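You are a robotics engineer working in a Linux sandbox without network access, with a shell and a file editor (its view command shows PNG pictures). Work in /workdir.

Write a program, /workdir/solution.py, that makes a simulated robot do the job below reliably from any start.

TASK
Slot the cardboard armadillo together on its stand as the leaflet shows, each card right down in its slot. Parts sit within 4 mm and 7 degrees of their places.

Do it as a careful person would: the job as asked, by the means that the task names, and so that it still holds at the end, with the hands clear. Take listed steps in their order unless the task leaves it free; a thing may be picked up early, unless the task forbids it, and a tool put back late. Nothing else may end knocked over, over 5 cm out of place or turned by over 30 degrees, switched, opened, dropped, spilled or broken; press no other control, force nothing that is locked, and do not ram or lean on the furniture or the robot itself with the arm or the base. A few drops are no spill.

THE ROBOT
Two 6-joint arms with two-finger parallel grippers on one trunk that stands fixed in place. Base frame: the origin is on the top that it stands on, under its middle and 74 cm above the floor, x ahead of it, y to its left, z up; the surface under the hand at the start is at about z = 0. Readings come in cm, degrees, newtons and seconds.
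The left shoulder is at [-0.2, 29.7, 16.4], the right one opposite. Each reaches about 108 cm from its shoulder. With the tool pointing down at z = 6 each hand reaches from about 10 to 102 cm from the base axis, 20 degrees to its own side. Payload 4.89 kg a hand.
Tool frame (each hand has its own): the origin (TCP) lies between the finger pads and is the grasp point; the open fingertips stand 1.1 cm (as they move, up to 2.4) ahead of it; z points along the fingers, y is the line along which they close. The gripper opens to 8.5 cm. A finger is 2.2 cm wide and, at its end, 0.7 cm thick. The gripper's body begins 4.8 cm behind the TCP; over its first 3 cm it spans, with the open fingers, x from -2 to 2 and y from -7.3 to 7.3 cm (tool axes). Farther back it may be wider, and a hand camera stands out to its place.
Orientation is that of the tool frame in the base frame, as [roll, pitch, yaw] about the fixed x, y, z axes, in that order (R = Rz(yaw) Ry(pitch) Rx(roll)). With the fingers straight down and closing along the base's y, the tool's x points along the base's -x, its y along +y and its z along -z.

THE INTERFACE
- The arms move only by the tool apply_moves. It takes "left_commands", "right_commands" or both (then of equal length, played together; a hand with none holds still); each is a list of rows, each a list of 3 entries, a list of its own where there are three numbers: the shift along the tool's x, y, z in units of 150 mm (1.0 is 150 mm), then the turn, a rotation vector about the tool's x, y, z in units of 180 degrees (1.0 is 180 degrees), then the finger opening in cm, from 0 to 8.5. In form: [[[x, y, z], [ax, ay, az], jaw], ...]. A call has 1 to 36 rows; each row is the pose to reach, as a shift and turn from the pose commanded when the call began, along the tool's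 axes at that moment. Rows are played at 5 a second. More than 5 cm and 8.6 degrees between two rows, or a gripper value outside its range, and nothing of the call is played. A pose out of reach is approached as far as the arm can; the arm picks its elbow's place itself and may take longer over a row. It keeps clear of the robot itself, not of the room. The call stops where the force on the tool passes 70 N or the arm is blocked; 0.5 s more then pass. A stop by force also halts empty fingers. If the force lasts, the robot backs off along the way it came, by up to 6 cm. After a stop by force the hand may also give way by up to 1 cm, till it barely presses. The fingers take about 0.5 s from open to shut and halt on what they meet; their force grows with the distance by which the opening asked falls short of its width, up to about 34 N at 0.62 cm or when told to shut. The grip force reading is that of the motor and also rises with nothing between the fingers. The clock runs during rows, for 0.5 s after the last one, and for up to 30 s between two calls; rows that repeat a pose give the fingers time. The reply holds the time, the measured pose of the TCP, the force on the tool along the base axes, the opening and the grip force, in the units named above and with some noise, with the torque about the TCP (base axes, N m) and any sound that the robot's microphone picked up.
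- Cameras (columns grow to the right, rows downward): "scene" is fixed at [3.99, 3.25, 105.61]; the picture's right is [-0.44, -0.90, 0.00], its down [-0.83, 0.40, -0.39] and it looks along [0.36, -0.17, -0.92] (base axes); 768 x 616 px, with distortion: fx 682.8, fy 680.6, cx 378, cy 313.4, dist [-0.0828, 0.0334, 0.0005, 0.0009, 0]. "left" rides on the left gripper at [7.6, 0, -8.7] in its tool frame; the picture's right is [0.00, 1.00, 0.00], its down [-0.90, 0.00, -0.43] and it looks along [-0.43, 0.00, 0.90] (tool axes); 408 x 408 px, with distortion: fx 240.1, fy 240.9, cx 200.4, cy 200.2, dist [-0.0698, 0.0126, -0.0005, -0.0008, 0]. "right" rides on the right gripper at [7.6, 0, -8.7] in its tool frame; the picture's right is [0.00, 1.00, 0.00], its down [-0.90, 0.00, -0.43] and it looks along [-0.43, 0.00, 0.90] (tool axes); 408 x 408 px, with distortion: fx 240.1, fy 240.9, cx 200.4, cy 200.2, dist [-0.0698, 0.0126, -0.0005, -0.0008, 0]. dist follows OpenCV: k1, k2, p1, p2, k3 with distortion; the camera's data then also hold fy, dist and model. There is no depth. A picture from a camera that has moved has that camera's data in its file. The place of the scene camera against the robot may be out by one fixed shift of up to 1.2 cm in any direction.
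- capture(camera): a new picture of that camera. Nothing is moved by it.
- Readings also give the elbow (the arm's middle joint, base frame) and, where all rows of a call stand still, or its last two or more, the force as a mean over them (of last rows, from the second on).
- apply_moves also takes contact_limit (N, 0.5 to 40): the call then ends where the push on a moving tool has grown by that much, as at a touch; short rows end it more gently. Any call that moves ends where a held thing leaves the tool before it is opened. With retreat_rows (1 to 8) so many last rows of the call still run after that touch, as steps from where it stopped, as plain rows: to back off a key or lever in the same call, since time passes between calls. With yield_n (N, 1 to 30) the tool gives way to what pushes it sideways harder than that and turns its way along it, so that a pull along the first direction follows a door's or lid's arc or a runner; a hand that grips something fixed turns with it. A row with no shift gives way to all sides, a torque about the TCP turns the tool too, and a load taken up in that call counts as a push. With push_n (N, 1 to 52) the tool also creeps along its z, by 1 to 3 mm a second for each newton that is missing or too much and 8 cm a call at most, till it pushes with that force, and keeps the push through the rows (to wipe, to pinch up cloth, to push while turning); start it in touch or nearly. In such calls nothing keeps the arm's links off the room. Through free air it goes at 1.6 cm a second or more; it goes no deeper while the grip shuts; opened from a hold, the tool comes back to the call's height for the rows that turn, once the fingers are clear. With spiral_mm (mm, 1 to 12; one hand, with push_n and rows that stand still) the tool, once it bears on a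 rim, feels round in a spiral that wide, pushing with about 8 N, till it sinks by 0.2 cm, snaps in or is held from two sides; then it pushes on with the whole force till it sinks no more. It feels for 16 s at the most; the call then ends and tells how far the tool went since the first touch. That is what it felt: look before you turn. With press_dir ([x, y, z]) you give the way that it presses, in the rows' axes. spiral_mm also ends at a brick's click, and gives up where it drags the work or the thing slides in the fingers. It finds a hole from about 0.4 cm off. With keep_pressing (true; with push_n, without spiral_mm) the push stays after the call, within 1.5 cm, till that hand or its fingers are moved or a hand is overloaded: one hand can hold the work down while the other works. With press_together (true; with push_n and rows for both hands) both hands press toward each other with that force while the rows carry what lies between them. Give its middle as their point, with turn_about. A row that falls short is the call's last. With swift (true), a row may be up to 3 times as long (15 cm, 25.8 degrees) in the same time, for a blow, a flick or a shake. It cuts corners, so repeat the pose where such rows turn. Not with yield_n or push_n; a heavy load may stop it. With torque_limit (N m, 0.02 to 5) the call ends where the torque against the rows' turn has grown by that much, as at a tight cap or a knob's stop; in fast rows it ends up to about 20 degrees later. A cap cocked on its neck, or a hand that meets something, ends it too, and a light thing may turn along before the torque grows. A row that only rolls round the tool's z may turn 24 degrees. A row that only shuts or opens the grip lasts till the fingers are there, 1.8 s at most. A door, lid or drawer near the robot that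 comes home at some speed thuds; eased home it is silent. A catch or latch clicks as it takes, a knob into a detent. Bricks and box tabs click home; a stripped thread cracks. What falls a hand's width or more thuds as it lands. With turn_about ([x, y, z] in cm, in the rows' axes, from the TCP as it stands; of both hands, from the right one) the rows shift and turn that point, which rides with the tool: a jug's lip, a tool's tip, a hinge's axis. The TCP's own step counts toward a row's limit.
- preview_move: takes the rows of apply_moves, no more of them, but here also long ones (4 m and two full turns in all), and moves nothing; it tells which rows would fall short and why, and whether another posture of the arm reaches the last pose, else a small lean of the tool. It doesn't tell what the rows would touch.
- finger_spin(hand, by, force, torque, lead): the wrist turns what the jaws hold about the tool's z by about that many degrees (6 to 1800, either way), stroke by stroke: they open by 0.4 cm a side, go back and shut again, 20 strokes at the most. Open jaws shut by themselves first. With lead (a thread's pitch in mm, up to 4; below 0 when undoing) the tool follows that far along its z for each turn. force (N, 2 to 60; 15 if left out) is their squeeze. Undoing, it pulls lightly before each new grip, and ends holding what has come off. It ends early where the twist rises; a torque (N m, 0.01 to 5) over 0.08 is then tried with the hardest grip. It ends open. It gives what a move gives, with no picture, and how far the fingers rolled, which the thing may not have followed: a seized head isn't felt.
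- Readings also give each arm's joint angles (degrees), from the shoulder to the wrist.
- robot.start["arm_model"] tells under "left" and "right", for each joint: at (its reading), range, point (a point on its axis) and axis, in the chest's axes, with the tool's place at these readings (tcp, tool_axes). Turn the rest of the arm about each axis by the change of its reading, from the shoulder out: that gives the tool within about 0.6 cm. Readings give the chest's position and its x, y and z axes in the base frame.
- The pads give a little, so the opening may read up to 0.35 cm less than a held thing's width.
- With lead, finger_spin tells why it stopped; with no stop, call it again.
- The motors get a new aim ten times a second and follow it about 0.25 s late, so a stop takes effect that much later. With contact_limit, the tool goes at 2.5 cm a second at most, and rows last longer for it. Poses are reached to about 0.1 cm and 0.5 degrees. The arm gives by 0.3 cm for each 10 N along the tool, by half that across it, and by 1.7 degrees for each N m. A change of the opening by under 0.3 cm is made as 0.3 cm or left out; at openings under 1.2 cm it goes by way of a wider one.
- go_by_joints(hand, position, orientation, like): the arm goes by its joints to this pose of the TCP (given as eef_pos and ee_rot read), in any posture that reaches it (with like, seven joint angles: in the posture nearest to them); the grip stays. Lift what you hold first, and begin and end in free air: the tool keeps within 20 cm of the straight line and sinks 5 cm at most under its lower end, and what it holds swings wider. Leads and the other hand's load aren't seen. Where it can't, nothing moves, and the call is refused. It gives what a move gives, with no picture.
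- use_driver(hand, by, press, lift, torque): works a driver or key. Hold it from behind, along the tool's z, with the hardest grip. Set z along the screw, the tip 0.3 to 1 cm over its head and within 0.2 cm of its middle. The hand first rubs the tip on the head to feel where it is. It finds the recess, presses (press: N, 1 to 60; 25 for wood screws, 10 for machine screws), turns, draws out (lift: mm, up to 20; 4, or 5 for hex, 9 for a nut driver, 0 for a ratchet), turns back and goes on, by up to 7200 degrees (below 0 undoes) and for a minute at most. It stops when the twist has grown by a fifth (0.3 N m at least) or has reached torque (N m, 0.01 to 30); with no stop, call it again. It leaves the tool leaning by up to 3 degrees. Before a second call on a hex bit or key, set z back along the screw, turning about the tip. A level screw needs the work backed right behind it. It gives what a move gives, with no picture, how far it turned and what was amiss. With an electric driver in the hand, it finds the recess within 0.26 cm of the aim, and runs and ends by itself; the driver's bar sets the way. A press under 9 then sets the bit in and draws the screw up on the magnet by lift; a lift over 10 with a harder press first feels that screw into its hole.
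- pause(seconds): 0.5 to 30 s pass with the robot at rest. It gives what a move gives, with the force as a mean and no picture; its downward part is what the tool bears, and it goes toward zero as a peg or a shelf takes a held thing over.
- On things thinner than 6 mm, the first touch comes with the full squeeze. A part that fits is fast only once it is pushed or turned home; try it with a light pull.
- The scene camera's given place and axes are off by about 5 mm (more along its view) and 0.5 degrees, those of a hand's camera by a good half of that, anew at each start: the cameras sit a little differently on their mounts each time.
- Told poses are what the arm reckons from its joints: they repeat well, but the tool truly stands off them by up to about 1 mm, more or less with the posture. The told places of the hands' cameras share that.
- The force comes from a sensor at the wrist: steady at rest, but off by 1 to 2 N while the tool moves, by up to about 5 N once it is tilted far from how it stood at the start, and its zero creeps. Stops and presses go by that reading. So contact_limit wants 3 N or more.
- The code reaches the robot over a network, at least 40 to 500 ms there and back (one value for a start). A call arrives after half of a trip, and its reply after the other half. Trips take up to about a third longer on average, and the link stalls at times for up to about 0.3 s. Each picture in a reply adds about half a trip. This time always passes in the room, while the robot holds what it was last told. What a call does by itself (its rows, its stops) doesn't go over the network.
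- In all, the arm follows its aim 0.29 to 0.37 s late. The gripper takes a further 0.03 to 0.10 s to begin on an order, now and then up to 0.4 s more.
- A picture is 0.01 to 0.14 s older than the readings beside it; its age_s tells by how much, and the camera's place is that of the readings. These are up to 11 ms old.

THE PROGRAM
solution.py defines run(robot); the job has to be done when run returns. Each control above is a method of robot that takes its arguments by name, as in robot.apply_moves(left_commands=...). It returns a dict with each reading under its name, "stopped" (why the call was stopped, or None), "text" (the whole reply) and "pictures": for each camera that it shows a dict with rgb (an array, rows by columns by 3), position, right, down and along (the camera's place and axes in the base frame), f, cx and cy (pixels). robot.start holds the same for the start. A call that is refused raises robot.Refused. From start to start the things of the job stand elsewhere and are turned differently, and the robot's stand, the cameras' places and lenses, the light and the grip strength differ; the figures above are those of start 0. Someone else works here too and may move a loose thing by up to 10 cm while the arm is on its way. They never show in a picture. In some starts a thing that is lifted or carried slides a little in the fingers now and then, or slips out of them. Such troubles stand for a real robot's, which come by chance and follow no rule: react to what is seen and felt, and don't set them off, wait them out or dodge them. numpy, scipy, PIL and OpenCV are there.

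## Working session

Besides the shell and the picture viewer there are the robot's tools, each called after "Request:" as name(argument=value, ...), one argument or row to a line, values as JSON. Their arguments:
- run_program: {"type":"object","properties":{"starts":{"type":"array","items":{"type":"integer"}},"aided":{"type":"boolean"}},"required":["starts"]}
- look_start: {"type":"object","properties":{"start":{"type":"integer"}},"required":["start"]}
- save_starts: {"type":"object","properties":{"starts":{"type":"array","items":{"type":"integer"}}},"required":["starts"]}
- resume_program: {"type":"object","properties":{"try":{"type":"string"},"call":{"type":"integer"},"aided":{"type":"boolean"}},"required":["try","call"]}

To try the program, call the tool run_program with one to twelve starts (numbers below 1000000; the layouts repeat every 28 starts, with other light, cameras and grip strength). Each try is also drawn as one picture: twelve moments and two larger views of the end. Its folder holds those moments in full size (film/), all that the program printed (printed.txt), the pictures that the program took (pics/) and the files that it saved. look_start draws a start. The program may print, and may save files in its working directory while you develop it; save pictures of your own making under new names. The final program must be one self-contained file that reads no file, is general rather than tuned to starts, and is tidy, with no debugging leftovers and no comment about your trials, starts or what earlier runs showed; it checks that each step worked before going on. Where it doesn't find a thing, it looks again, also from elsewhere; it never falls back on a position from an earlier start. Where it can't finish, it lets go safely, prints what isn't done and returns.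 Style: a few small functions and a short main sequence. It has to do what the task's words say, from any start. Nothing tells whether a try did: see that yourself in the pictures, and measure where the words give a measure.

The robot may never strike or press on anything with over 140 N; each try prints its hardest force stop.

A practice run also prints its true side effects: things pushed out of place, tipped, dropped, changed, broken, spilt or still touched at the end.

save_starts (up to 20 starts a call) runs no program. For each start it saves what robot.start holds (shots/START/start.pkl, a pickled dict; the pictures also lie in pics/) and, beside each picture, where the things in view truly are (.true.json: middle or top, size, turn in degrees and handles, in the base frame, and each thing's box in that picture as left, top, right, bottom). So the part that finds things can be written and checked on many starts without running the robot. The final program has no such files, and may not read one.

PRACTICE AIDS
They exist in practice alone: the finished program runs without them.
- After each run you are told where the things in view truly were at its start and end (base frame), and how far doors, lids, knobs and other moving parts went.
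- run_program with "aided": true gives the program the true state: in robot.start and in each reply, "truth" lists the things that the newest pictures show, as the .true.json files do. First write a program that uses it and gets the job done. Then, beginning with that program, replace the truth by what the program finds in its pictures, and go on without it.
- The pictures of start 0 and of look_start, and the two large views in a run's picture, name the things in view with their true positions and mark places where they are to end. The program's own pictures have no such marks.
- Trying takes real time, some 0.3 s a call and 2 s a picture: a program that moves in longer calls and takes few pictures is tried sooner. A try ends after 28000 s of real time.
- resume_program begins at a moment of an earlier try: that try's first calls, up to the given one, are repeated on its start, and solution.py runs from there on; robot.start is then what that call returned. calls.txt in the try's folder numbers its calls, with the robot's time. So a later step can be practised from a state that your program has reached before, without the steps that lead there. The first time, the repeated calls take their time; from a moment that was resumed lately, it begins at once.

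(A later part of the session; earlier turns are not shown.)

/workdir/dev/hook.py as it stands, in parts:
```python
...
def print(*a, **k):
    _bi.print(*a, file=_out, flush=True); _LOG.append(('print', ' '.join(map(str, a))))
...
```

Request:
run_program(
  starts=[101,202,303,404,505,606,707,808,909,1010],
)

```text
start 101: the program ran to its end; ended at 1024 s after 462 calls; force stops 0; side effects: none; picture: runs/037_start101/film.png
truly, at the start (base frame, cm): slotted stand middle [33.1, -4.9, 1.2], turned 16.0 degrees; leg card middle [39.0, 25.0, 4.0], turned -90.0 degrees; leg card middle [39.0, 19.5, 4.0], turned -90.0 degrees; small gold band middle [42.0, -23.2, 3.7], turned -88.0 degrees; small silver band middle [28.2, -28.6, 4.4], turned -88.0 degrees; large gold band middle [42.4, -32.8, 4.8], turned -88.0 degrees; large silver band middle [28.4, -33.4, 5.0], turned -88.0 degrees; large gold band middle [28.6, -38.2, 4.8], turned -88.0 degrees; small silver band middle [28.0, -23.8, 4.4], turned -88.0 degrees; small gold band middle [42.2, -28.0, 3.7], turned -88.0 degrees; ear card middle [27.0, 25.0, 3.9], turned -90.0 degrees; black tail ring middle [27.0, 19.5, 2.9], turned -90.0 degrees; long body card middle [32.9, 31.0, 4.3], turned -180.0 degrees; armadillo leaflet middle [60.6, 5.7, 13.3], turned -88.0 degrees; band board middle [35.3, -30.7, 1.0], turned -88.0 degrees
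truly, at the end (base frame, cm): slotted stand middle [33.1, -4.9, 1.2], turned 16.0 degrees; leg card middle [29.4, -6.0, 4.4], turned 16.0 degrees; leg card middle [36.9, -3.8, 4.4], turned -164.0 degrees; small gold band middle [40.6, -2.8, 8.7], turned -163.0 degrees; small silver band middle [28.1, -6.4, 9.1], turned 16.0 degrees; large gold band middle [35.6, -4.2, 9.3], turned 17.0 degrees; large silver band middle [33.2, -4.9, 9.3], turned 17.0 degrees; large gold band middle [30.6, -5.7, 9.3], turned 17.0 degrees; small silver band middle [38.1, -3.5, 9.1], turned -163.0 degrees; small gold band middle [25.6, -7.1, 8.7], turned 16.0 degrees; ear card middle [43.2, -2.0, 9.1], turned -163.0 degrees; black tail ring middle [23.0, -7.9, 7.5], turned 16.0 degrees; long body card middle [33.0, -5.0, 8.3], turned -164.0 degrees; red painting t-shirt middle [31.9, 58.7, 3.2], its own corners (two of the hem, then the upper outer ends) [[31.4, 66.6, 0.1], [32.4, 59.4, 0.1], [22.1, 53.8, 0.1], [39.6, 64.2, 0.1]], the middle of its top edge [29.7, 50.4, 0.5], 21% lying open; armadillo leaflet middle [60.6, 5.7, 13.3], turned -88.0 degrees; band board middle [35.3, -30.8, 1.0], turned -87.0 degrees
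second leg card: it slipped out of the fingers

start 202: the program ran to its end; ended at 801 s after 400 calls; force stops 0; side effects: none; picture: runs/037_start202/film.png
truly, at the start (base frame, cm): slotted stand middle [29.6, -6.1, 1.2], turned -59.0 degrees; leg card middle [39.0, 20.0, 4.0], turned -90.0 degrees; leg card middle [39.0, 14.5, 4.0], turned -90.0 degrees; small gold band middle [40.9, -26.0, 3.7], turned -92.0 degrees; small silver band middle [26.7, -30.3, 4.4], turned -92.0 degrees; large gold band middle [40.5, -35.6, 4.8], turned -92.0 degrees; large silver band middle [26.5, -35.1, 5.0], turned -92.0 degrees; large gold band middle [26.4, -39.9, 4.8], turned -92.0 degrees; small silver band middle [26.9, -25.5, 4.4], turned -92.0 degrees; small gold band middle [40.7, -30.8, 3.7], turned -92.0 degrees; ear card middle [27.0, 20.0, 3.9], turned -90.0 degrees; black tail ring middle [27.0, 14.5, 2.9], turned -90.0 degrees; long body card middle [32.9, 26.0, 4.3], turned -180.0 degrees; armadillo leaflet middle [60.9, -2.7, 13.3], turned -88.0 degrees; band board middle [33.6, -33.0, 1.0], turned -92.0 degrees; yellow duster middle [24.2, -67.8, 1.5], its own corners [[33.6, -74.1, 0.1], [30.9, -59.0, 2.0], [14.4, -63.0, 0.1], [21.9, -78.4, 0.1]], 30% lying open
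truly, at the end (base frame, cm): slotted stand middle [29.6, -5.9, 1.2], turned -58.0 degrees; leg card middle [27.5, -2.6, 4.4], turned -58.0 degrees; leg card middle [31.7, -9.2, 4.4], turned -58.0 degrees; small gold band middle [25.4, 0.8, 8.7], turned -58.0 degrees; small silver band middle [32.4, -10.3, 9.1], turned -59.0 degrees; large gold band middle [31.0, -8.1, 9.3], turned -58.0 degrees; large silver band middle [29.6, -5.9, 9.3], turned -57.0 degrees; large gold band middle [28.2, -3.7, 9.3], turned -58.0 degrees; small silver band middle [26.9, -1.5, 9.1], turned -57.0 degrees; small gold band middle [33.8, -12.5, 8.7], turned -57.0 degrees; ear card middle [35.2, -14.7, 9.1], turned -58.0 degrees; black tail ring middle [24.0, 3.0, 7.5], turned -58.0 degrees; long body card middle [29.6, -5.8, 8.3], turned 122.0 degrees; red painting t-shirt middle [31.9, 53.7, 3.2], its own corners (two of the hem, then the upper outer ends) [[31.4, 61.6, 0.1], [32.4, 54.4, 0.1], [22.1, 48.8, 0.1], [39.6, 59.2, 0.1]], the middle of its top edge [29.7, 45.4, 0.5], 21% lying open; armadillo leaflet middle [60.9, -2.7, 13.3], turned -88.0 degrees; body board middle [33.0, 19.7, 1.0], turned -90.0 degrees

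start 303: the program ran to its end; ended at 1013 s after 445 calls; force stops 0; side effects: none; picture: runs/037_start303/film.png
truly, at the start (base frame, cm): slotted stand middle [38.6, 0.7, 1.2], turned 99.0 degrees; leg card middle [39.0, 25.0, 4.0], turned -90.0 degrees; leg card middle [39.0, 19.5, 4.0], turned -90.0 degrees; small gold band middle [40.8, -21.2, 3.7], turned -87.0 degrees; small silver band middle [27.1, -26.7, 4.4], turned -87.0 degrees; large gold band middle [41.4, -30.8, 4.8], turned -87.0 degrees; large silver band middle [27.4, -31.5, 5.0], turned -87.0 degrees; large gold band middle [27.6, -36.3, 4.8], turned -87.0 degrees; small silver band middle [26.8, -22.0, 4.4], turned -87.0 degrees; small gold band middle [41.1, -26.0, 3.7], turned -87.0 degrees; long body card middle [32.9, 31.0, 4.3], turned -180.0 degrees; armadillo leaflet middle [61.0, -2.0, 13.3], turned -90.0 degrees; band board middle [34.2, -28.8, 1.0], turned -87.0 degrees; body board middle [33.0, 25.0, 1.0], turned -90.0 degrees
truly, at the end (base frame, cm): slotted stand middle [38.6, 0.7, 1.2], turned 100.0 degrees; leg card middle [38.0, 4.6, 4.4], turned -81.0 degrees; leg card middle [39.3, -3.1, 4.4], turned -80.0 degrees; small gold band middle [37.4, 8.5, 8.7], turned -81.0 degrees; small silver band middle [39.5, -4.3, 9.1], turned -81.0 degrees; large gold band middle [39.1, -1.8, 9.3], turned -81.0 degrees; large silver band middle [38.7, 0.8, 9.3], turned -81.0 degrees; large gold band middle [38.2, 3.4, 9.3], turned -81.0 degrees; small silver band middle [37.8, 5.9, 9.1], turned -80.0 degrees; small gold band middle [39.9, -6.9, 8.7], turned -81.0 degrees; ear card middle [40.4, -9.6, 9.1], turned -80.0 degrees; black tail ring middle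 [37.0, 11.1, 7.5], turned -80.0 degrees; long body card middle [38.6, 0.9, 8.3], turned 99.0 degrees; armadillo leaflet middle [61.0, -2.0, 13.3], turned -90.0 degrees; body board middle [33.0, 25.0, 1.0], turned -90.0 degrees; band board middle [34.2, -28.7, 1.0], turned -87.0 degrees
tail ring: it slipped out of the fingers

start 404: the program ran to its end; ended at 855 s after 396 calls; force stops 0; side effects: none; picture: runs/037_start404/film.png
truly, at the start (base frame, cm): slotted stand middle [29.3, -3.9, 1.2], turned 37.0 degrees; leg card middle [39.0, 25.0, 4.0], turned -90.0 degrees; leg card middle [39.0, 19.5, 4.0], turned -90.0 degrees; small gold band middle [42.5, -22.3, 3.7], turned -90.0 degrees; small silver band middle [28.5, -27.1, 4.4], turned -90.0 degrees; large gold band middle [42.5, -31.9, 4.8], turned -90.0 degrees; large silver band middle [28.5, -31.9, 5.0], turned -90.0 degrees; large gold band middle [28.5, -36.7, 4.8], turned -90.0 degrees; small silver band middle [28.5, -22.3, 4.4], turned -90.0 degrees; small gold band middle [42.5, -27.1, 3.7], turned -90.0 degrees; ear card middle [27.0, 25.0, 3.9], turned -90.0 degrees; black tail ring middle [27.0, 19.5, 2.9], turned -90.0 degrees; long body card middle [32.9, 31.0, 4.3], turned -180.0 degrees; armadillo leaflet middle [61.2, -2.6, 13.3], turned -91.0 degrees; body board middle [33.0, 25.0, 1.0], turned -90.0 degrees
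truly, at the end (base frame, cm): slotted stand middle [29.4, -4.0, 1.2], turned 37.0 degrees; leg card middle [26.2, -6.3, 4.4], turned -143.0 degrees; leg card middle [32.5, -1.6, 4.4], turned -143.0 degrees; small gold band middle [35.6, 0.7, 8.7], turned -143.0 degrees; small silver band middle [25.1, -7.1, 9.1], turned -143.0 degrees; large gold band middle [31.4, -2.4, 9.3], turned -143.0 degrees; large silver band middle [29.3, -4.0, 9.3], turned -144.0 degrees; large gold band middle [27.3, -5.5, 9.3], turned -143.0 degrees; small silver band middle [33.5, -0.9, 9.1], turned -143.0 degrees; small gold band middle [23.1, -8.6, 8.7], turned -143.0 degrees; ear card middle [37.8, 2.3, 9.1], turned -143.0 degrees; black tail ring middle [21.0, -10.2, 7.5], turned -144.0 degrees; long body card middle [29.3, -4.0, 8.3], turned -143.0 degrees; red painting t-shirt middle [31.9, 58.7, 3.2], its own corners (two of the hem, then the upper outer ends) [[31.4, 66.6, 0.1], [32.4, 59.4, 0.1], [22.1, 53.8, 0.1], [39.6, 64.2, 0.1]], the middle of its top edge [29.7, 50.4, 0.5], 21% lying open; armadillo leaflet middle [61.2, -2.6, 13.3], turned -91.0 degrees; band board middle [35.5, -29.7, 1.0], turned -90.0 degrees

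start 505: the program ran to its end; ended at 1073 s after 477 calls; force stops 0; side effects: none; picture: runs/037_start505/film.png
truly, at the start (base frame, cm): slotted stand middle [35.3, 0.9, 1.2], turned 4.0 degrees; leg card middle [44.0, 25.0, 4.0], turned -90.0 degrees; leg card middle [44.0, 19.5, 4.0], turned -90.0 degrees; small gold band middle [46.7, -20.6, 3.7], turned -92.0 degrees; small silver band middle [32.5, -24.9, 4.4], turned -92.0 degrees; large gold band middle [46.3, -30.2, 4.8], turned -92.0 degrees; large silver band middle [32.3, -29.7, 5.0], turned -92.0 degrees; large gold band middle [32.1, -34.5, 4.8], turned -92.0 degrees; small silver band middle [32.7, -20.1, 4.4], turned -92.0 degrees; small gold band middle [46.5, -25.4, 3.7], turned -92.0 degrees; ear card middle [32.0, 25.0, 3.9], turned -90.0 degrees; black tail ring middle [32.0, 19.5, 2.9], turned -90.0 degrees; long body card middle [37.9, 31.0, 4.3], turned -180.0 degrees; armadillo leaflet middle [66.2, -1.8, 13.3], turned -90.0 degrees; band board middle [39.4, -27.6, 1.0], turned -92.0 degrees; body board middle [38.0, 25.0, 1.0], turned -90.0 degrees
truly, at the end (base frame, cm): slotted stand middle [35.2, 1.0, 1.2], turned 4.0 degrees; leg card middle [31.3, 0.8, 4.4], turned -176.0 degrees; leg card middle [39.1, 1.4, 4.4], turned -176.0 degrees; small gold band middle [43.0, 1.7, 8.7], turned -175.0 degrees; small silver band middle [30.1, 0.7, 9.1], turned 4.0 degrees; large gold band middle [37.8, 1.3, 9.3], turned 4.0 degrees; large silver band middle [35.2, 1.1, 9.3], turned 4.0 degrees; large gold band middle [32.7, 0.9, 9.3], turned 5.0 degrees; small silver band middle [40.4, 1.5, 9.1], turned -175.0 degrees; small gold band middle [27.5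, 0.5, 8.7], turned 5.0 degrees; ear card middle [45.7, 1.9, 9.1], turned -176.0 degrees; black tail ring middle [24.8, 0.3, 7.5], turned -175.0 degrees; long body card middle [35.1, 1.1, 8.3], turned -176.0 degrees; red painting t-shirt middle [36.9, 58.7, 3.2], its own corners (two of the hem, then the upper outer ends) [[36.4, 66.6, 0.1], [37.4, 59.4, 0.1], [27.1, 53.8, 0.1], [44.6, 64.2, 0.1]], the middle of its top edge [34.7, 50.4, 0.5], 21% lying open; armadillo leaflet middle [66.2, -1.8, 13.3], turned -90.0 degrees; band board middle [39.4, -27.5, 1.0], turned -92.0 degrees
second small gold band: it slipped out of the fingers
tail ring: it slipped out of the fingers
tail ring: it slipped out of the fingers

start 606: the program ran to its end; ended at 868 s after 400 calls; force stops 0; side effects: none; picture: runs/037_start606/film.png
truly, at the start (base frame, cm): slotted stand middle [35.9, -4.6, 1.2], turned 124.0 degrees; leg card middle [43.9, 20.3, 4.0], turned -90.0 degrees; leg card middle [43.9, 14.8, 4.0], turned -90.0 degrees; small gold band middle [44.5, -28.8, 3.7], turned -90.0 degrees; small silver band middle [30.4, -33.5, 4.4], turned -90.0 degrees; large gold band middle [44.4, -38.4, 4.8], turned -90.0 degrees; large silver band middle [30.4, -38.3, 5.0], turned -90.0 degrees; large gold band middle [30.4, -43.1, 4.8], turned -90.0 degrees; small silver band middle [30.5, -28.7, 4.4], turned -90.0 degrees; small gold band middle [44.4, -33.6, 3.7], turned -90.0 degrees; ear card middle [31.9, 20.3, 3.9], turned -90.0 degrees; black tail ring middle [31.9, 14.8, 2.9], turned -90.0 degrees; long body card middle [37.8, 26.3, 4.3], turned 180.0 degrees; armadillo leaflet middle [65.6, -0.5, 13.3], turned -90.0 degrees; band board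 middle [37.4, -36.0, 1.0], turned -90.0 degrees; body board middle [37.9, 20.3, 1.0], turned -90.0 degrees
truly, at the end (base frame, cm): slotted stand middle [36.0, -4.7, 1.2], turned 124.0 degrees; leg card middle [33.7, -1.4, 4.4], turned -56.0 degrees; leg card middle [38.1, -7.9, 4.4], turned -56.0 degrees; small gold band middle [31.5, 1.8, 8.7], turned -56.0 degrees; small silver band middle [38.9, -9.0, 9.1], turned -56.0 degrees; large gold band middle [37.4, -6.8, 9.3], turned -56.0 degrees; large silver band middle [35.9, -4.7, 9.3], turned -56.0 degrees; large gold band middle [34.4, -2.5, 9.3], turned -56.0 degrees; small silver band middle [32.9, -0.4, 9.2], turned -56.0 degrees; small gold band middle [40.3, -11.1, 8.7], turned -56.0 degrees; ear card middle [41.8, -13.3, 9.1], turned -56.0 degrees; black tail ring middle [30.0, 4.0, 7.5], turned -55.0 degrees; long body card middle [35.8, -4.6, 8.3], turned 124.0 degrees; red painting t-shirt middle [36.9, 53.7, 3.2], its own corners (two of the hem, then the upper outer ends) [[36.4, 61.6, 0.1], [37.4, 54.4, 0.1], [27.1, 48.8, 0.1], [44.6, 59.2, 0.1]], the middle of its top edge [34.7, 45.4, 0.5], 21% lying open; armadillo leaflet middle [65.6, -0.5, 13.3], turned -90.0 degrees; body board middle [37.9, 20.2, 1.0], turned -90.0 degrees

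start 707: the program ran to its end; ended at 833 s after 399 calls; force stops 0; side effects: none; picture: runs/037_start707/film.png
truly, at the start (base frame, cm): slotted stand middle [35.9, 2.1, 1.2], turned -174.0 degrees; leg card middle [38.7, 23.4, 4.0], turned -92.0 degrees; leg card middle [38.5, 17.9, 4.0], turned -92.0 degrees; small gold band middle [40.5, -24.3, 3.7], turned -95.0 degrees; small silver band middle [26.1, -27.8, 4.4], turned -95.0 degrees; large gold band middle [39.7, -33.9, 4.8], turned -95.0 degrees; large silver band middle [25.7, -32.6, 5.0], turned -95.0 degrees; large gold band middle [25.3, -37.4, 4.8], turned -95.0 degrees; small gold band middle [40.1, -29.1, 3.7], turned -95.0 degrees; ear card middle [26.7, 23.8, 3.9], turned -92.0 degrees; long body card middle [32.8, 29.6, 4.3], turned 178.0 degrees; armadillo leaflet middle [60.2, 2.3, 13.3], turned -91.0 degrees; body board middle [32.7, 23.6, 1.0], turned -92.0 degrees; band board middle [32.9, -30.9, 1.0], turned -95.0 degrees
truly, at the end (base frame, cm): slotted stand middle [36.0, 2.2, 1.2], turned -174.0 degrees; leg card middle [32.1, 1.8, 4.4], turned -174.0 degrees; leg card middle [39.9, 2.6, 4.4], turned -174.0 degrees; small gold band middle [43.8, 3.1, 8.7], turned -174.0 degrees; small silver band middle [30.8, 1.7, 9.1], turned 6.0 degrees; large gold band middle [38.6, 2.5, 9.3], turned 6.0 degrees; large silver band middle [36.0, 2.2, 9.3], turned 6.0 degrees; large gold band middle [33.4, 2.0, 9.3], turned 6.0 degrees; small silver band middle [41.2, 2.8, 9.1], turned -174.0 degrees; small gold band middle [28.2, 1.4, 8.7], turned 6.0 degrees; ear card middle [46.4, 3.4, 9.1], turned -174.0 degrees; black tail ring middle [25.6, 1.1, 7.5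], turned 6.0 degrees; long body card middle [35.9, 2.2, 8.3], turned -174.0 degrees; red painting t-shirt middle [31.9, 58.7, 3.2], its own corners (two of the hem, then the upper outer ends) [[31.4, 66.6, 0.1], [32.4, 59.4, 0.1], [22.1, 53.8, 0.1], [39.6, 64.2, 0.1]], the middle of its top edge [29.7, 50.4, 0.5], 21% lying open; armadillo leaflet middle [60.2, 2.3, 13.3], turned -91.0 degrees; body board middle [32.7, 23.5, 1.0], turned -92.0 degrees

start 808: the program ran to its end; ended at 983 s after 403 calls; force stops 0; side effects: none; picture: runs/037_start808/film.png
truly, at the start (base frame, cm): slotted stand middle [28.9, -6.1, 1.2], turned -124.0 degrees; leg card middle [34.0, 20.0, 4.0], turned -90.0 degrees; leg card middle [34.0, 14.5, 4.0], turned -90.0 degrees; small gold band middle [36.3, -25.2, 3.7], turned -90.0 degrees; small silver band middle [22.3, -30.0, 4.4], turned -90.0 degrees; large gold band middle [36.3, -34.8, 4.8], turned -90.0 degrees; large silver band middle [22.3, -34.8, 5.0], turned -90.0 degrees; large gold band middle [22.3, -39.6, 4.8], turned -90.0 degrees; small silver band middle [22.3, -25.2, 4.4], turned -90.0 degrees; small gold band middle [36.3, -30.0, 3.7], turned -90.0 degrees; ear card middle [22.0, 20.0, 3.9], turned -90.0 degrees; black tail ring middle [22.0, 14.5, 2.9], turned -90.0 degrees; long body card middle [27.9, 26.0, 4.3], turned -180.0 degrees; armadillo leaflet middle [56.0, -7.0, 13.3], turned -90.0 degrees; band board middle [29.3, -32.4, 1.0], turned -90.0 degrees; body board middle [28.0, 20.0, 1.0], turned -90.0 degrees
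truly, at the end (base frame, cm): slotted stand middle [28.9, -6.1, 1.2], turned -124.0 degrees; leg card middle [26.7, -9.3, 4.4], turned -124.0 degrees; leg card middle [31.1, -2.9, 4.4], turned -124.0 degrees; small gold band middle [33.3, 0.4, 8.7], turned -124.0 degrees; small silver band middle [26.0, -10.4, 9.1], turned -123.0 degrees; large gold band middle [27.4, -8.2, 9.3], turned -124.0 degrees; large silver band middle [28.9, -6.1, 9.3], turned -124.0 degrees; large gold band middle [30.3, -3.9, 9.3], turned -123.0 degrees; small silver band middle [31.8, -1.8, 9.1], turned -125.0 degrees; small gold band middle [24.5, -12.6, 8.7], turned -124.0 degrees; ear card middle [23.1, -14.8, 9.1], turned -124.0 degrees; black tail ring middle [34.7, 2.6, 7.5], turned -124.0 degrees; long body card middle [29.0, -6.0, 8.3], turned 56.0 degrees; armadillo leaflet middle [56.0, -7.0, 13.3], turned -90.0 degrees; band board middle [29.3, -32.7, 1.0], turned -89.0 degrees; body board middle [28.0, 20.1, 1.0], turned -90.0 degrees

start 909: the program ran to its end; ended at 863 s after 409 calls; force stops 0; side effects: none; picture: runs/037_start909/film.png
truly, at the start (base frame, cm): slotted stand middle [29.5, 1.4, 1.2], turned 160.0 degrees; leg card middle [39.0, 25.0, 4.0], turned -90.0 degrees; leg card middle [39.0, 19.5, 4.0], turned -90.0 degrees; small gold band middle [42.1, -22.8, 3.7], turned -91.0 degrees; small silver band middle [28.0, -27.3, 4.4], turned -91.0 degrees; large gold band middle [41.9, -32.4, 4.8], turned -91.0 degrees; large silver band middle [27.9, -32.1, 5.0], turned -91.0 degrees; large gold band middle [27.8, -36.9, 4.8], turned -91.0 degrees; small silver band middle [28.1, -22.5, 4.4], turned -91.0 degrees; small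 gold band middle [42.0, -27.6, 3.7], turned -91.0 degrees; ear card middle [27.0, 25.0, 3.9], turned -90.0 degrees; black tail ring middle [27.0, 19.5, 2.9], turned -90.0 degrees; long body card middle [32.9, 31.0, 4.3], turned -180.0 degrees; armadillo leaflet middle [61.0, -2.0, 13.3], turned -90.0 degrees; body board middle [33.0, 25.0, 1.0], turned -90.0 degrees; band board middle [35.0, -29.9, 1.0], turned -91.0 degrees
truly, at the end (base frame, cm): slotted stand middle [29.5, 1.3, 1.2], turned 160.0 degrees; leg card middle [25.8, 2.6, 4.4], turned 160.0 degrees; leg card middle [33.1, 0.0, 4.4], turned 160.0 degrees; small gold band middle [22.1, 3.9, 8.7], turned 160.0 degrees; small silver band middle [34.3, -0.5, 9.1], turned -20.0 degrees; large gold band middle [31.9, 0.4, 9.3], turned -20.0 degrees; large silver band middle [29.5, 1.3, 9.3], turned -20.0 degrees; large gold band middle [27.0, 2.1, 9.3], turned -20.0 degrees; small silver band middle [24.6, 3.0, 9.1], turned 160.0 degrees; small gold band middle [36.8, -1.4, 8.7], turned -20.0 degrees; ear card middle [39.3, -2.3, 9.1], turned -19.0 degrees; black tail ring middle [19.6, 4.8, 7.5], turned 160.0 degrees; long body card middle [29.4, 1.3, 8.3], turned 160.0 degrees; red painting t-shirt middle [31.9, 58.7, 3.2], its own corners (two of the hem, then the upper outer ends) [[31.4, 66.6, 0.1], [32.4, 59.4, 0.1], [22.1, 53.8, 0.1], [39.6, 64.2, 0.1]], the middle of its top edge [29.7, 50.4, 0.5], 21% lying open; body board middle [33.0, 25.0, 1.0], turned -90.0 degrees; armadillo leaflet middle [61.0, -2.0, 13.3], turned -90.0 degrees

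start 1010: the program ran to its end; ended at 906 s after 398 calls; force stops 0; side effects: none; picture: runs/037_start1010/film.png
truly, at the start (base frame, cm): slotted stand middle [35.4, -4.9, 1.2], turned -53.0 degrees; leg card middle [43.9, 17.7, 4.0], turned -94.0 degrees; leg card middle [43.6, 12.2, 4.0], turned -94.0 degrees; small gold band middle [44.2, -28.0, 3.7], turned -91.0 degrees; small silver band middle [30.1, -32.6, 4.4], turned -91.0 degrees; large gold band middle [44.0, -37.6, 4.8], turned -91.0 degrees; large silver band middle [30.0, -37.4, 5.0], turned -91.0 degrees; large gold band middle [29.9, -42.2, 4.8], turned -91.0 degrees; small silver band middle [30.2, -27.8, 4.4], turned -91.0 degrees; small gold band middle [44.1, -32.8, 3.7], turned -91.0 degrees; ear card middle [32.0, 18.5, 3.9], turned -94.0 degrees; black tail ring middle [31.6, 13.0, 2.9], turned -94.0 degrees; long body card middle [38.3, 24.1, 4.3], turned 176.0 degrees; armadillo leaflet middle [66.0, -7.0, 13.3], turned -90.0 degrees; band board middle [37.0, -35.1, 1.0], turned -91.0 degrees; body board middle [38.0, 18.1, 1.0], turned -94.0 degrees
truly, at the end (base frame, cm): slotted stand middle [35.4, -5.0, 1.2], turned -54.0 degrees; leg card middle [33.1, -1.8, 4.4], turned -53.0 degrees; leg card middle [37.7, -8.1, 4.4], turned -53.0 degrees; small gold band middle [30.8, 1.3, 8.7], turned -54.0 degrees; small silver band middle [38.6, -9.2, 9.1], turned -54.0 degrees; large gold band middle [37.0, -7.0, 9.3], turned -54.0 degrees; large silver band middle [35.5, -4.9, 9.3], turned -54.0 degrees; large gold band middle [33.9, -2.9, 9.3], turned -54.0 degrees; small silver band middle [32.4, -0.8, 9.1], turned -54.0 degrees; small gold band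 middle [40.1, -11.2, 8.7], turned -54.0 degrees; ear card middle [41.7, -13.4, 9.1], turned -54.0 degrees; black tail ring middle [29.2, 3.5, 7.5], turned -53.0 degrees; long body card middle [35.4, -4.9, 8.3], turned 127.0 degrees; red painting t-shirt middle [36.9, 53.7, 3.2], its own corners (two of the hem, then the upper outer ends) [[36.4, 61.6, 0.1], [37.4, 54.4, 0.1], [27.1, 48.8, 0.1], [44.6, 59.2, 0.1]], the middle of its top edge [34.7, 45.4, 0.5], 21% lying open; armadillo leaflet middle [66.0, -7.0, 13.3], turned -90.0 degrees; body board middle [37.9, 17.9, 1.0], turned -94.0 degrees
```

```bash
cd /workdir; cp solution.py dev/solution_037.py; ls runs/037_start101 runs/037_start101/film; ls runs/037_start101/pics | tail -4; cat runs/037_start*/printed.txt; grep -l "truly" -r runs/037_start101 | head
```

```text
runs/037_start101:
calls.txt
film
film.png
pics
printed.txt
solution.py

runs/037_start101/film:
00_0s.png
01_39s.png
02_79s.png
03_118s.png
04_165s.png
05_233s.png
06_365s.png
07_507s.png
08_668s.png
09_786s.png
10_919s.png
11_1024s.png
518_right.json
518_right.png
519_right.json
519_right.png
second leg card: it slipped out of the fingers
tail ring: it slipped out of the fingers
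second small gold band: it slipped out of the fingers
tail ring: it slipped out of the fingers
tail ring: it slipped out of the fingers
```

View /workdir/runs/037_start101/film.png

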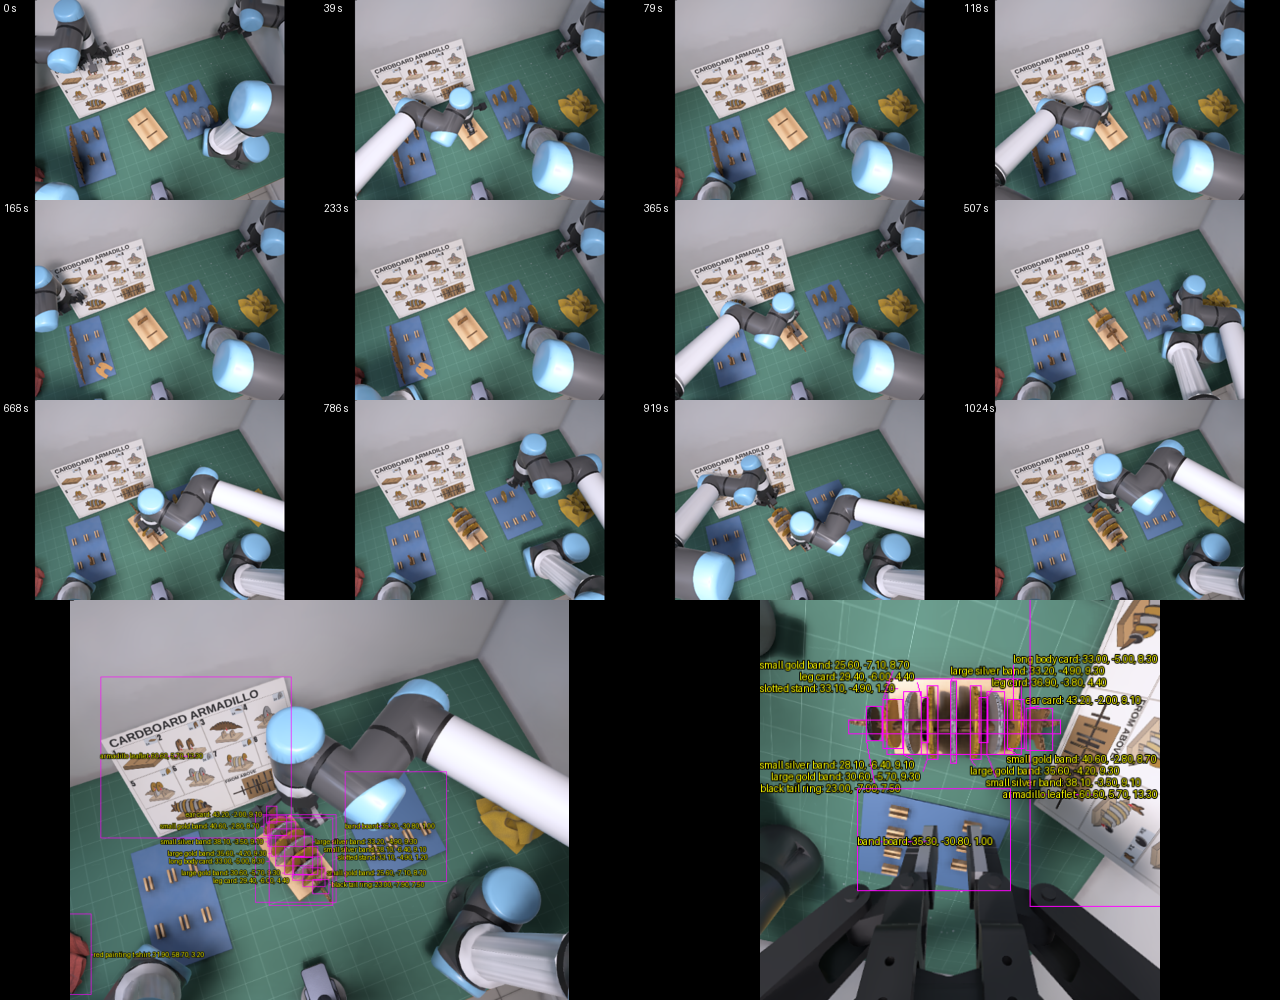

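```bash
cd /workdir; cat > dev/measure.py <<'E'
import numpy as np, sys
# per start: stand, then leg leg SG SS LG LS LG SS SG ear tail body, each x y z yaw
Z=[4.4,4.4,8.7,9.15,9.35,9.35,9.35,9.15,8.7,9.15,7.55,8.3]; S=[3.9,3.9,7.8,5.2,2.6,0,2.6,5.2,7.8,10.4,10.4,0.05]
for line in open(sys.argv[1]):
    k,*v=line.split(); v=np.array(v,float).reshape(13,4); a=np.radians(v[0,3]); R=np.array([[np.cos(a),np.sin(a)],[-np.sin(a),np.cos(a)]])
    p=(v[1:,:2]-v[0,:2])@R.T; e=np.sqrt((abs(p[:,0])-S)**2+p[:,1]**2+(v[1:,2]-Z)**2); y=abs((v[1:,3]-v[0,3]+90)%180-90)
    b=np.radians(v[12,3]); head=-(v[10,:2]-v[0,:2])@(np.cos(b),np.sin(b))>0
    print(k,'worst %.1f mm, %d deg'%(e.max()*10,y.max()),'pairs opposite',all(p[i,0]*p[j,0]<0 for i,j in((0,1),(2,8),(3,7),(4,6),(9,10))),'ears at head',head)
E
cat > /tmp/e037.txt <<'E'
101 33.1 -4.9 1.2 16 29.4 -6.0 4.4 16 36.9 -3.8 4.4 -164 40.6 -2.8 8.7 -163 28.1 -6.4 9.1 16 35.6 -4.2 9.3 17 33.2 -4.9 9.3 17 30.6 -5.7 9.3 17 38.1 -3.5 9.1 -163 25.6 -7.1 8.7 16 43.2 -2.0 9.1 -163 23.0 -7.9 7.5 16 33.0 -5.0 8.3 -164
202 29.6 -5.9 1.2 -58 27.5 -2.6 4.4 -58 31.7 -9.2 4.4 -58 25.4 0.8 8.7 -58 32.4 -10.3 9.1 -59 31.0 -8.1 9.3 -58 29.6 -5.9 9.3 -57 28.2 -3.7 9.3 -58 26.9 -1.5 9.1 -57 33.8 -12.5 8.7 -57 35.2 -14.7 9.1 -58 24.0 3.0 7.5 -58 29.6 -5.8 8.3 122
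303 38.6 0.7 1.2 100 38.0 4.6 4.4 -81 39.3 -3.1 4.4 -80 37.4 8.5 8.7 -81 39.5 -4.3 9.1 -81 39.1 -1.8 9.3 -81 38.7 0.8 9.3 -81 38.2 3.4 9.3 -81 37.8 5.9 9.1 -80 39.9 -6.9 8.7 -81 40.4 -9.6 9.1 -80 37.0 11.1 7.5 -80 38.6 0.9 8.3 99
404 29.4 -4.0 1.2 37 26.2 -6.3 4.4 -143 32.5 -1.6 4.4 -143 35.6 0.7 8.7 -143 25.1 -7.1 9.1 -143 31.4 -2.4 9.3 -143 29.3 -4.0 9.3 -144 27.3 -5.5 9.3 -143 33.5 -0.9 9.1 -143 23.1 -8.6 8.7 -143 37.8 2.3 9.1 -143 21.0 -10.2 7.5 -144 29.3 -4.0 8.3 -143
505 35.2 1.0 1.2 4 31.3 0.8 4.4 -176 39.1 1.4 4.4 -176 43.0 1.7 8.7 -175 30.1 0.7 9.1 4 37.8 1.3 9.3 4 35.2 1.1 9.3 4 32.7 0.9 9.3 5 40.4 1.5 9.1 -175 27.5 0.5 8.7 5 45.7 1.9 9.1 -176 24.8 0.3 7.5 -175 35.1 1.1 8.3 -176
606 36.0 -4.7 1.2 124 33.7 -1.4 4.4 -56 38.1 -7.9 4.4 -56 31.5 1.8 8.7 -56 38.9 -9.0 9.1 -56 37.4 -6.8 9.3 -56 35.9 -4.7 9.3 -56 34.4 -2.5 9.3 -56 32.9 -0.4 9.2 -56 40.3 -11.1 8.7 -56 41.8 -13.3 9.1 -56 30.0 4.0 7.5 -55 35.8 -4.6 8.3 124
707 36.0 2.2 1.2 -174 32.1 1.8 4.4 -174 39.9 2.6 4.4 -174 43.8 3.1 8.7 -174 30.8 1.7 9.1 6 38.6 2.5 9.3 6 36.0 2.2 9.3 6 33.4 2.0 9.3 6 41.2 2.8 9.1 -174 28.2 1.4 8.7 6 46.4 3.4 9.1 -174 25.6 1.1 7.5 6 35.9 2.2 8.3 -174
808 28.9 -6.1 1.2 -124 26.7 -9.3 4.4 -124 31.1 -2.9 4.4 -124 33.3 0.4 8.7 -124 26.0 -10.4 9.1 -123 27.4 -8.2 9.3 -124 28.9 -6.1 9.3 -124 30.3 -3.9 9.3 -123 31.8 -1.8 9.1 -125 24.5 -12.6 8.7 -124 23.1 -14.8 9.1 -124 34.7 2.6 7.5 -124 29.0 -6.0 8.3 56
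909 29.5 1.3 1.2 160 25.8 2.6 4.4 160 33.1 0.0 4.4 160 22.1 3.9 8.7 160 34.3 -0.5 9.1 -20 31.9 0.4 9.3 -20 29.5 1.3 9.3 -20 27.0 2.1 9.3 -20 24.6 3.0 9.1 160 36.8 -1.4 8.7 -20 39.3 -2.3 9.1 -19 19.6 4.8 7.5 160 29.4 1.3 8.3 160
1010 35.4 -5.0 1.2 -54 33.1 -1.8 4.4 -53 37.7 -8.1 4.4 -53 30.8 1.3 8.7 -54 38.6 -9.2 9.1 -54 37.0 -7.0 9.3 -54 35.5 -4.9 9.3 -54 33.9 -2.9 9.3 -54 32.4 -0.8 9.1 -54 40.1 -11.2 8.7 -54 41.7 -13.4 9.1 -54 29.2 3.5 7.5 -53 35.4 -4.9 8.3 127
E
python3 dev/measure.py /tmp/e037.txt
python3 - <<'E'
import glob,cv2,numpy as np
ims=[]
for k in (101,202,303,404,505,606,707,808,909,1010):
    f=sorted(glob.glob(f'/workdir/runs/037_start{k}/pics/*_right.png'))[-1]; im=cv2.imread(f)[50:220,64:344]
    im=cv2.resize(im,None,fx=1.15,fy=1.15,interpolation=cv2.INTER_CUBIC); cv2.putText(im,str(k),(3,14),0,0.5,(255,255,255),1); ims.append(im)
ims+=[ims[0]*0]*2
cv2.imwrite('/workdir/view/a.png',np.vstack([np.hstack(ims[i:i+4]) for i in (0,4,8)]))
E
```

```text
101 worst 1.8 mm, 1 deg pairs opposite True ears at head True
202 worst 1.3 mm, 1 deg pairs opposite True ears at head True
303 worst 2.6 mm, 1 deg pairs opposite True ears at head True
404 worst 1.6 mm, 1 deg pairs opposite True ears at head True
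505 worst 2.2 mm, 1 deg pairs opposite True ears at head True
606 worst 2.1 mm, 1 deg pairs opposite True ears at head True
707 worst 1.4 mm, 0 deg pairs opposite True ears at head True
808 worst 0.9 mm, 1 deg pairs opposite True ears at head True
909 worst 1.5 mm, 1 deg pairs opposite True ears at head True
1010 worst 1.9 mm, 1 deg pairs opposite True ears at head True
```

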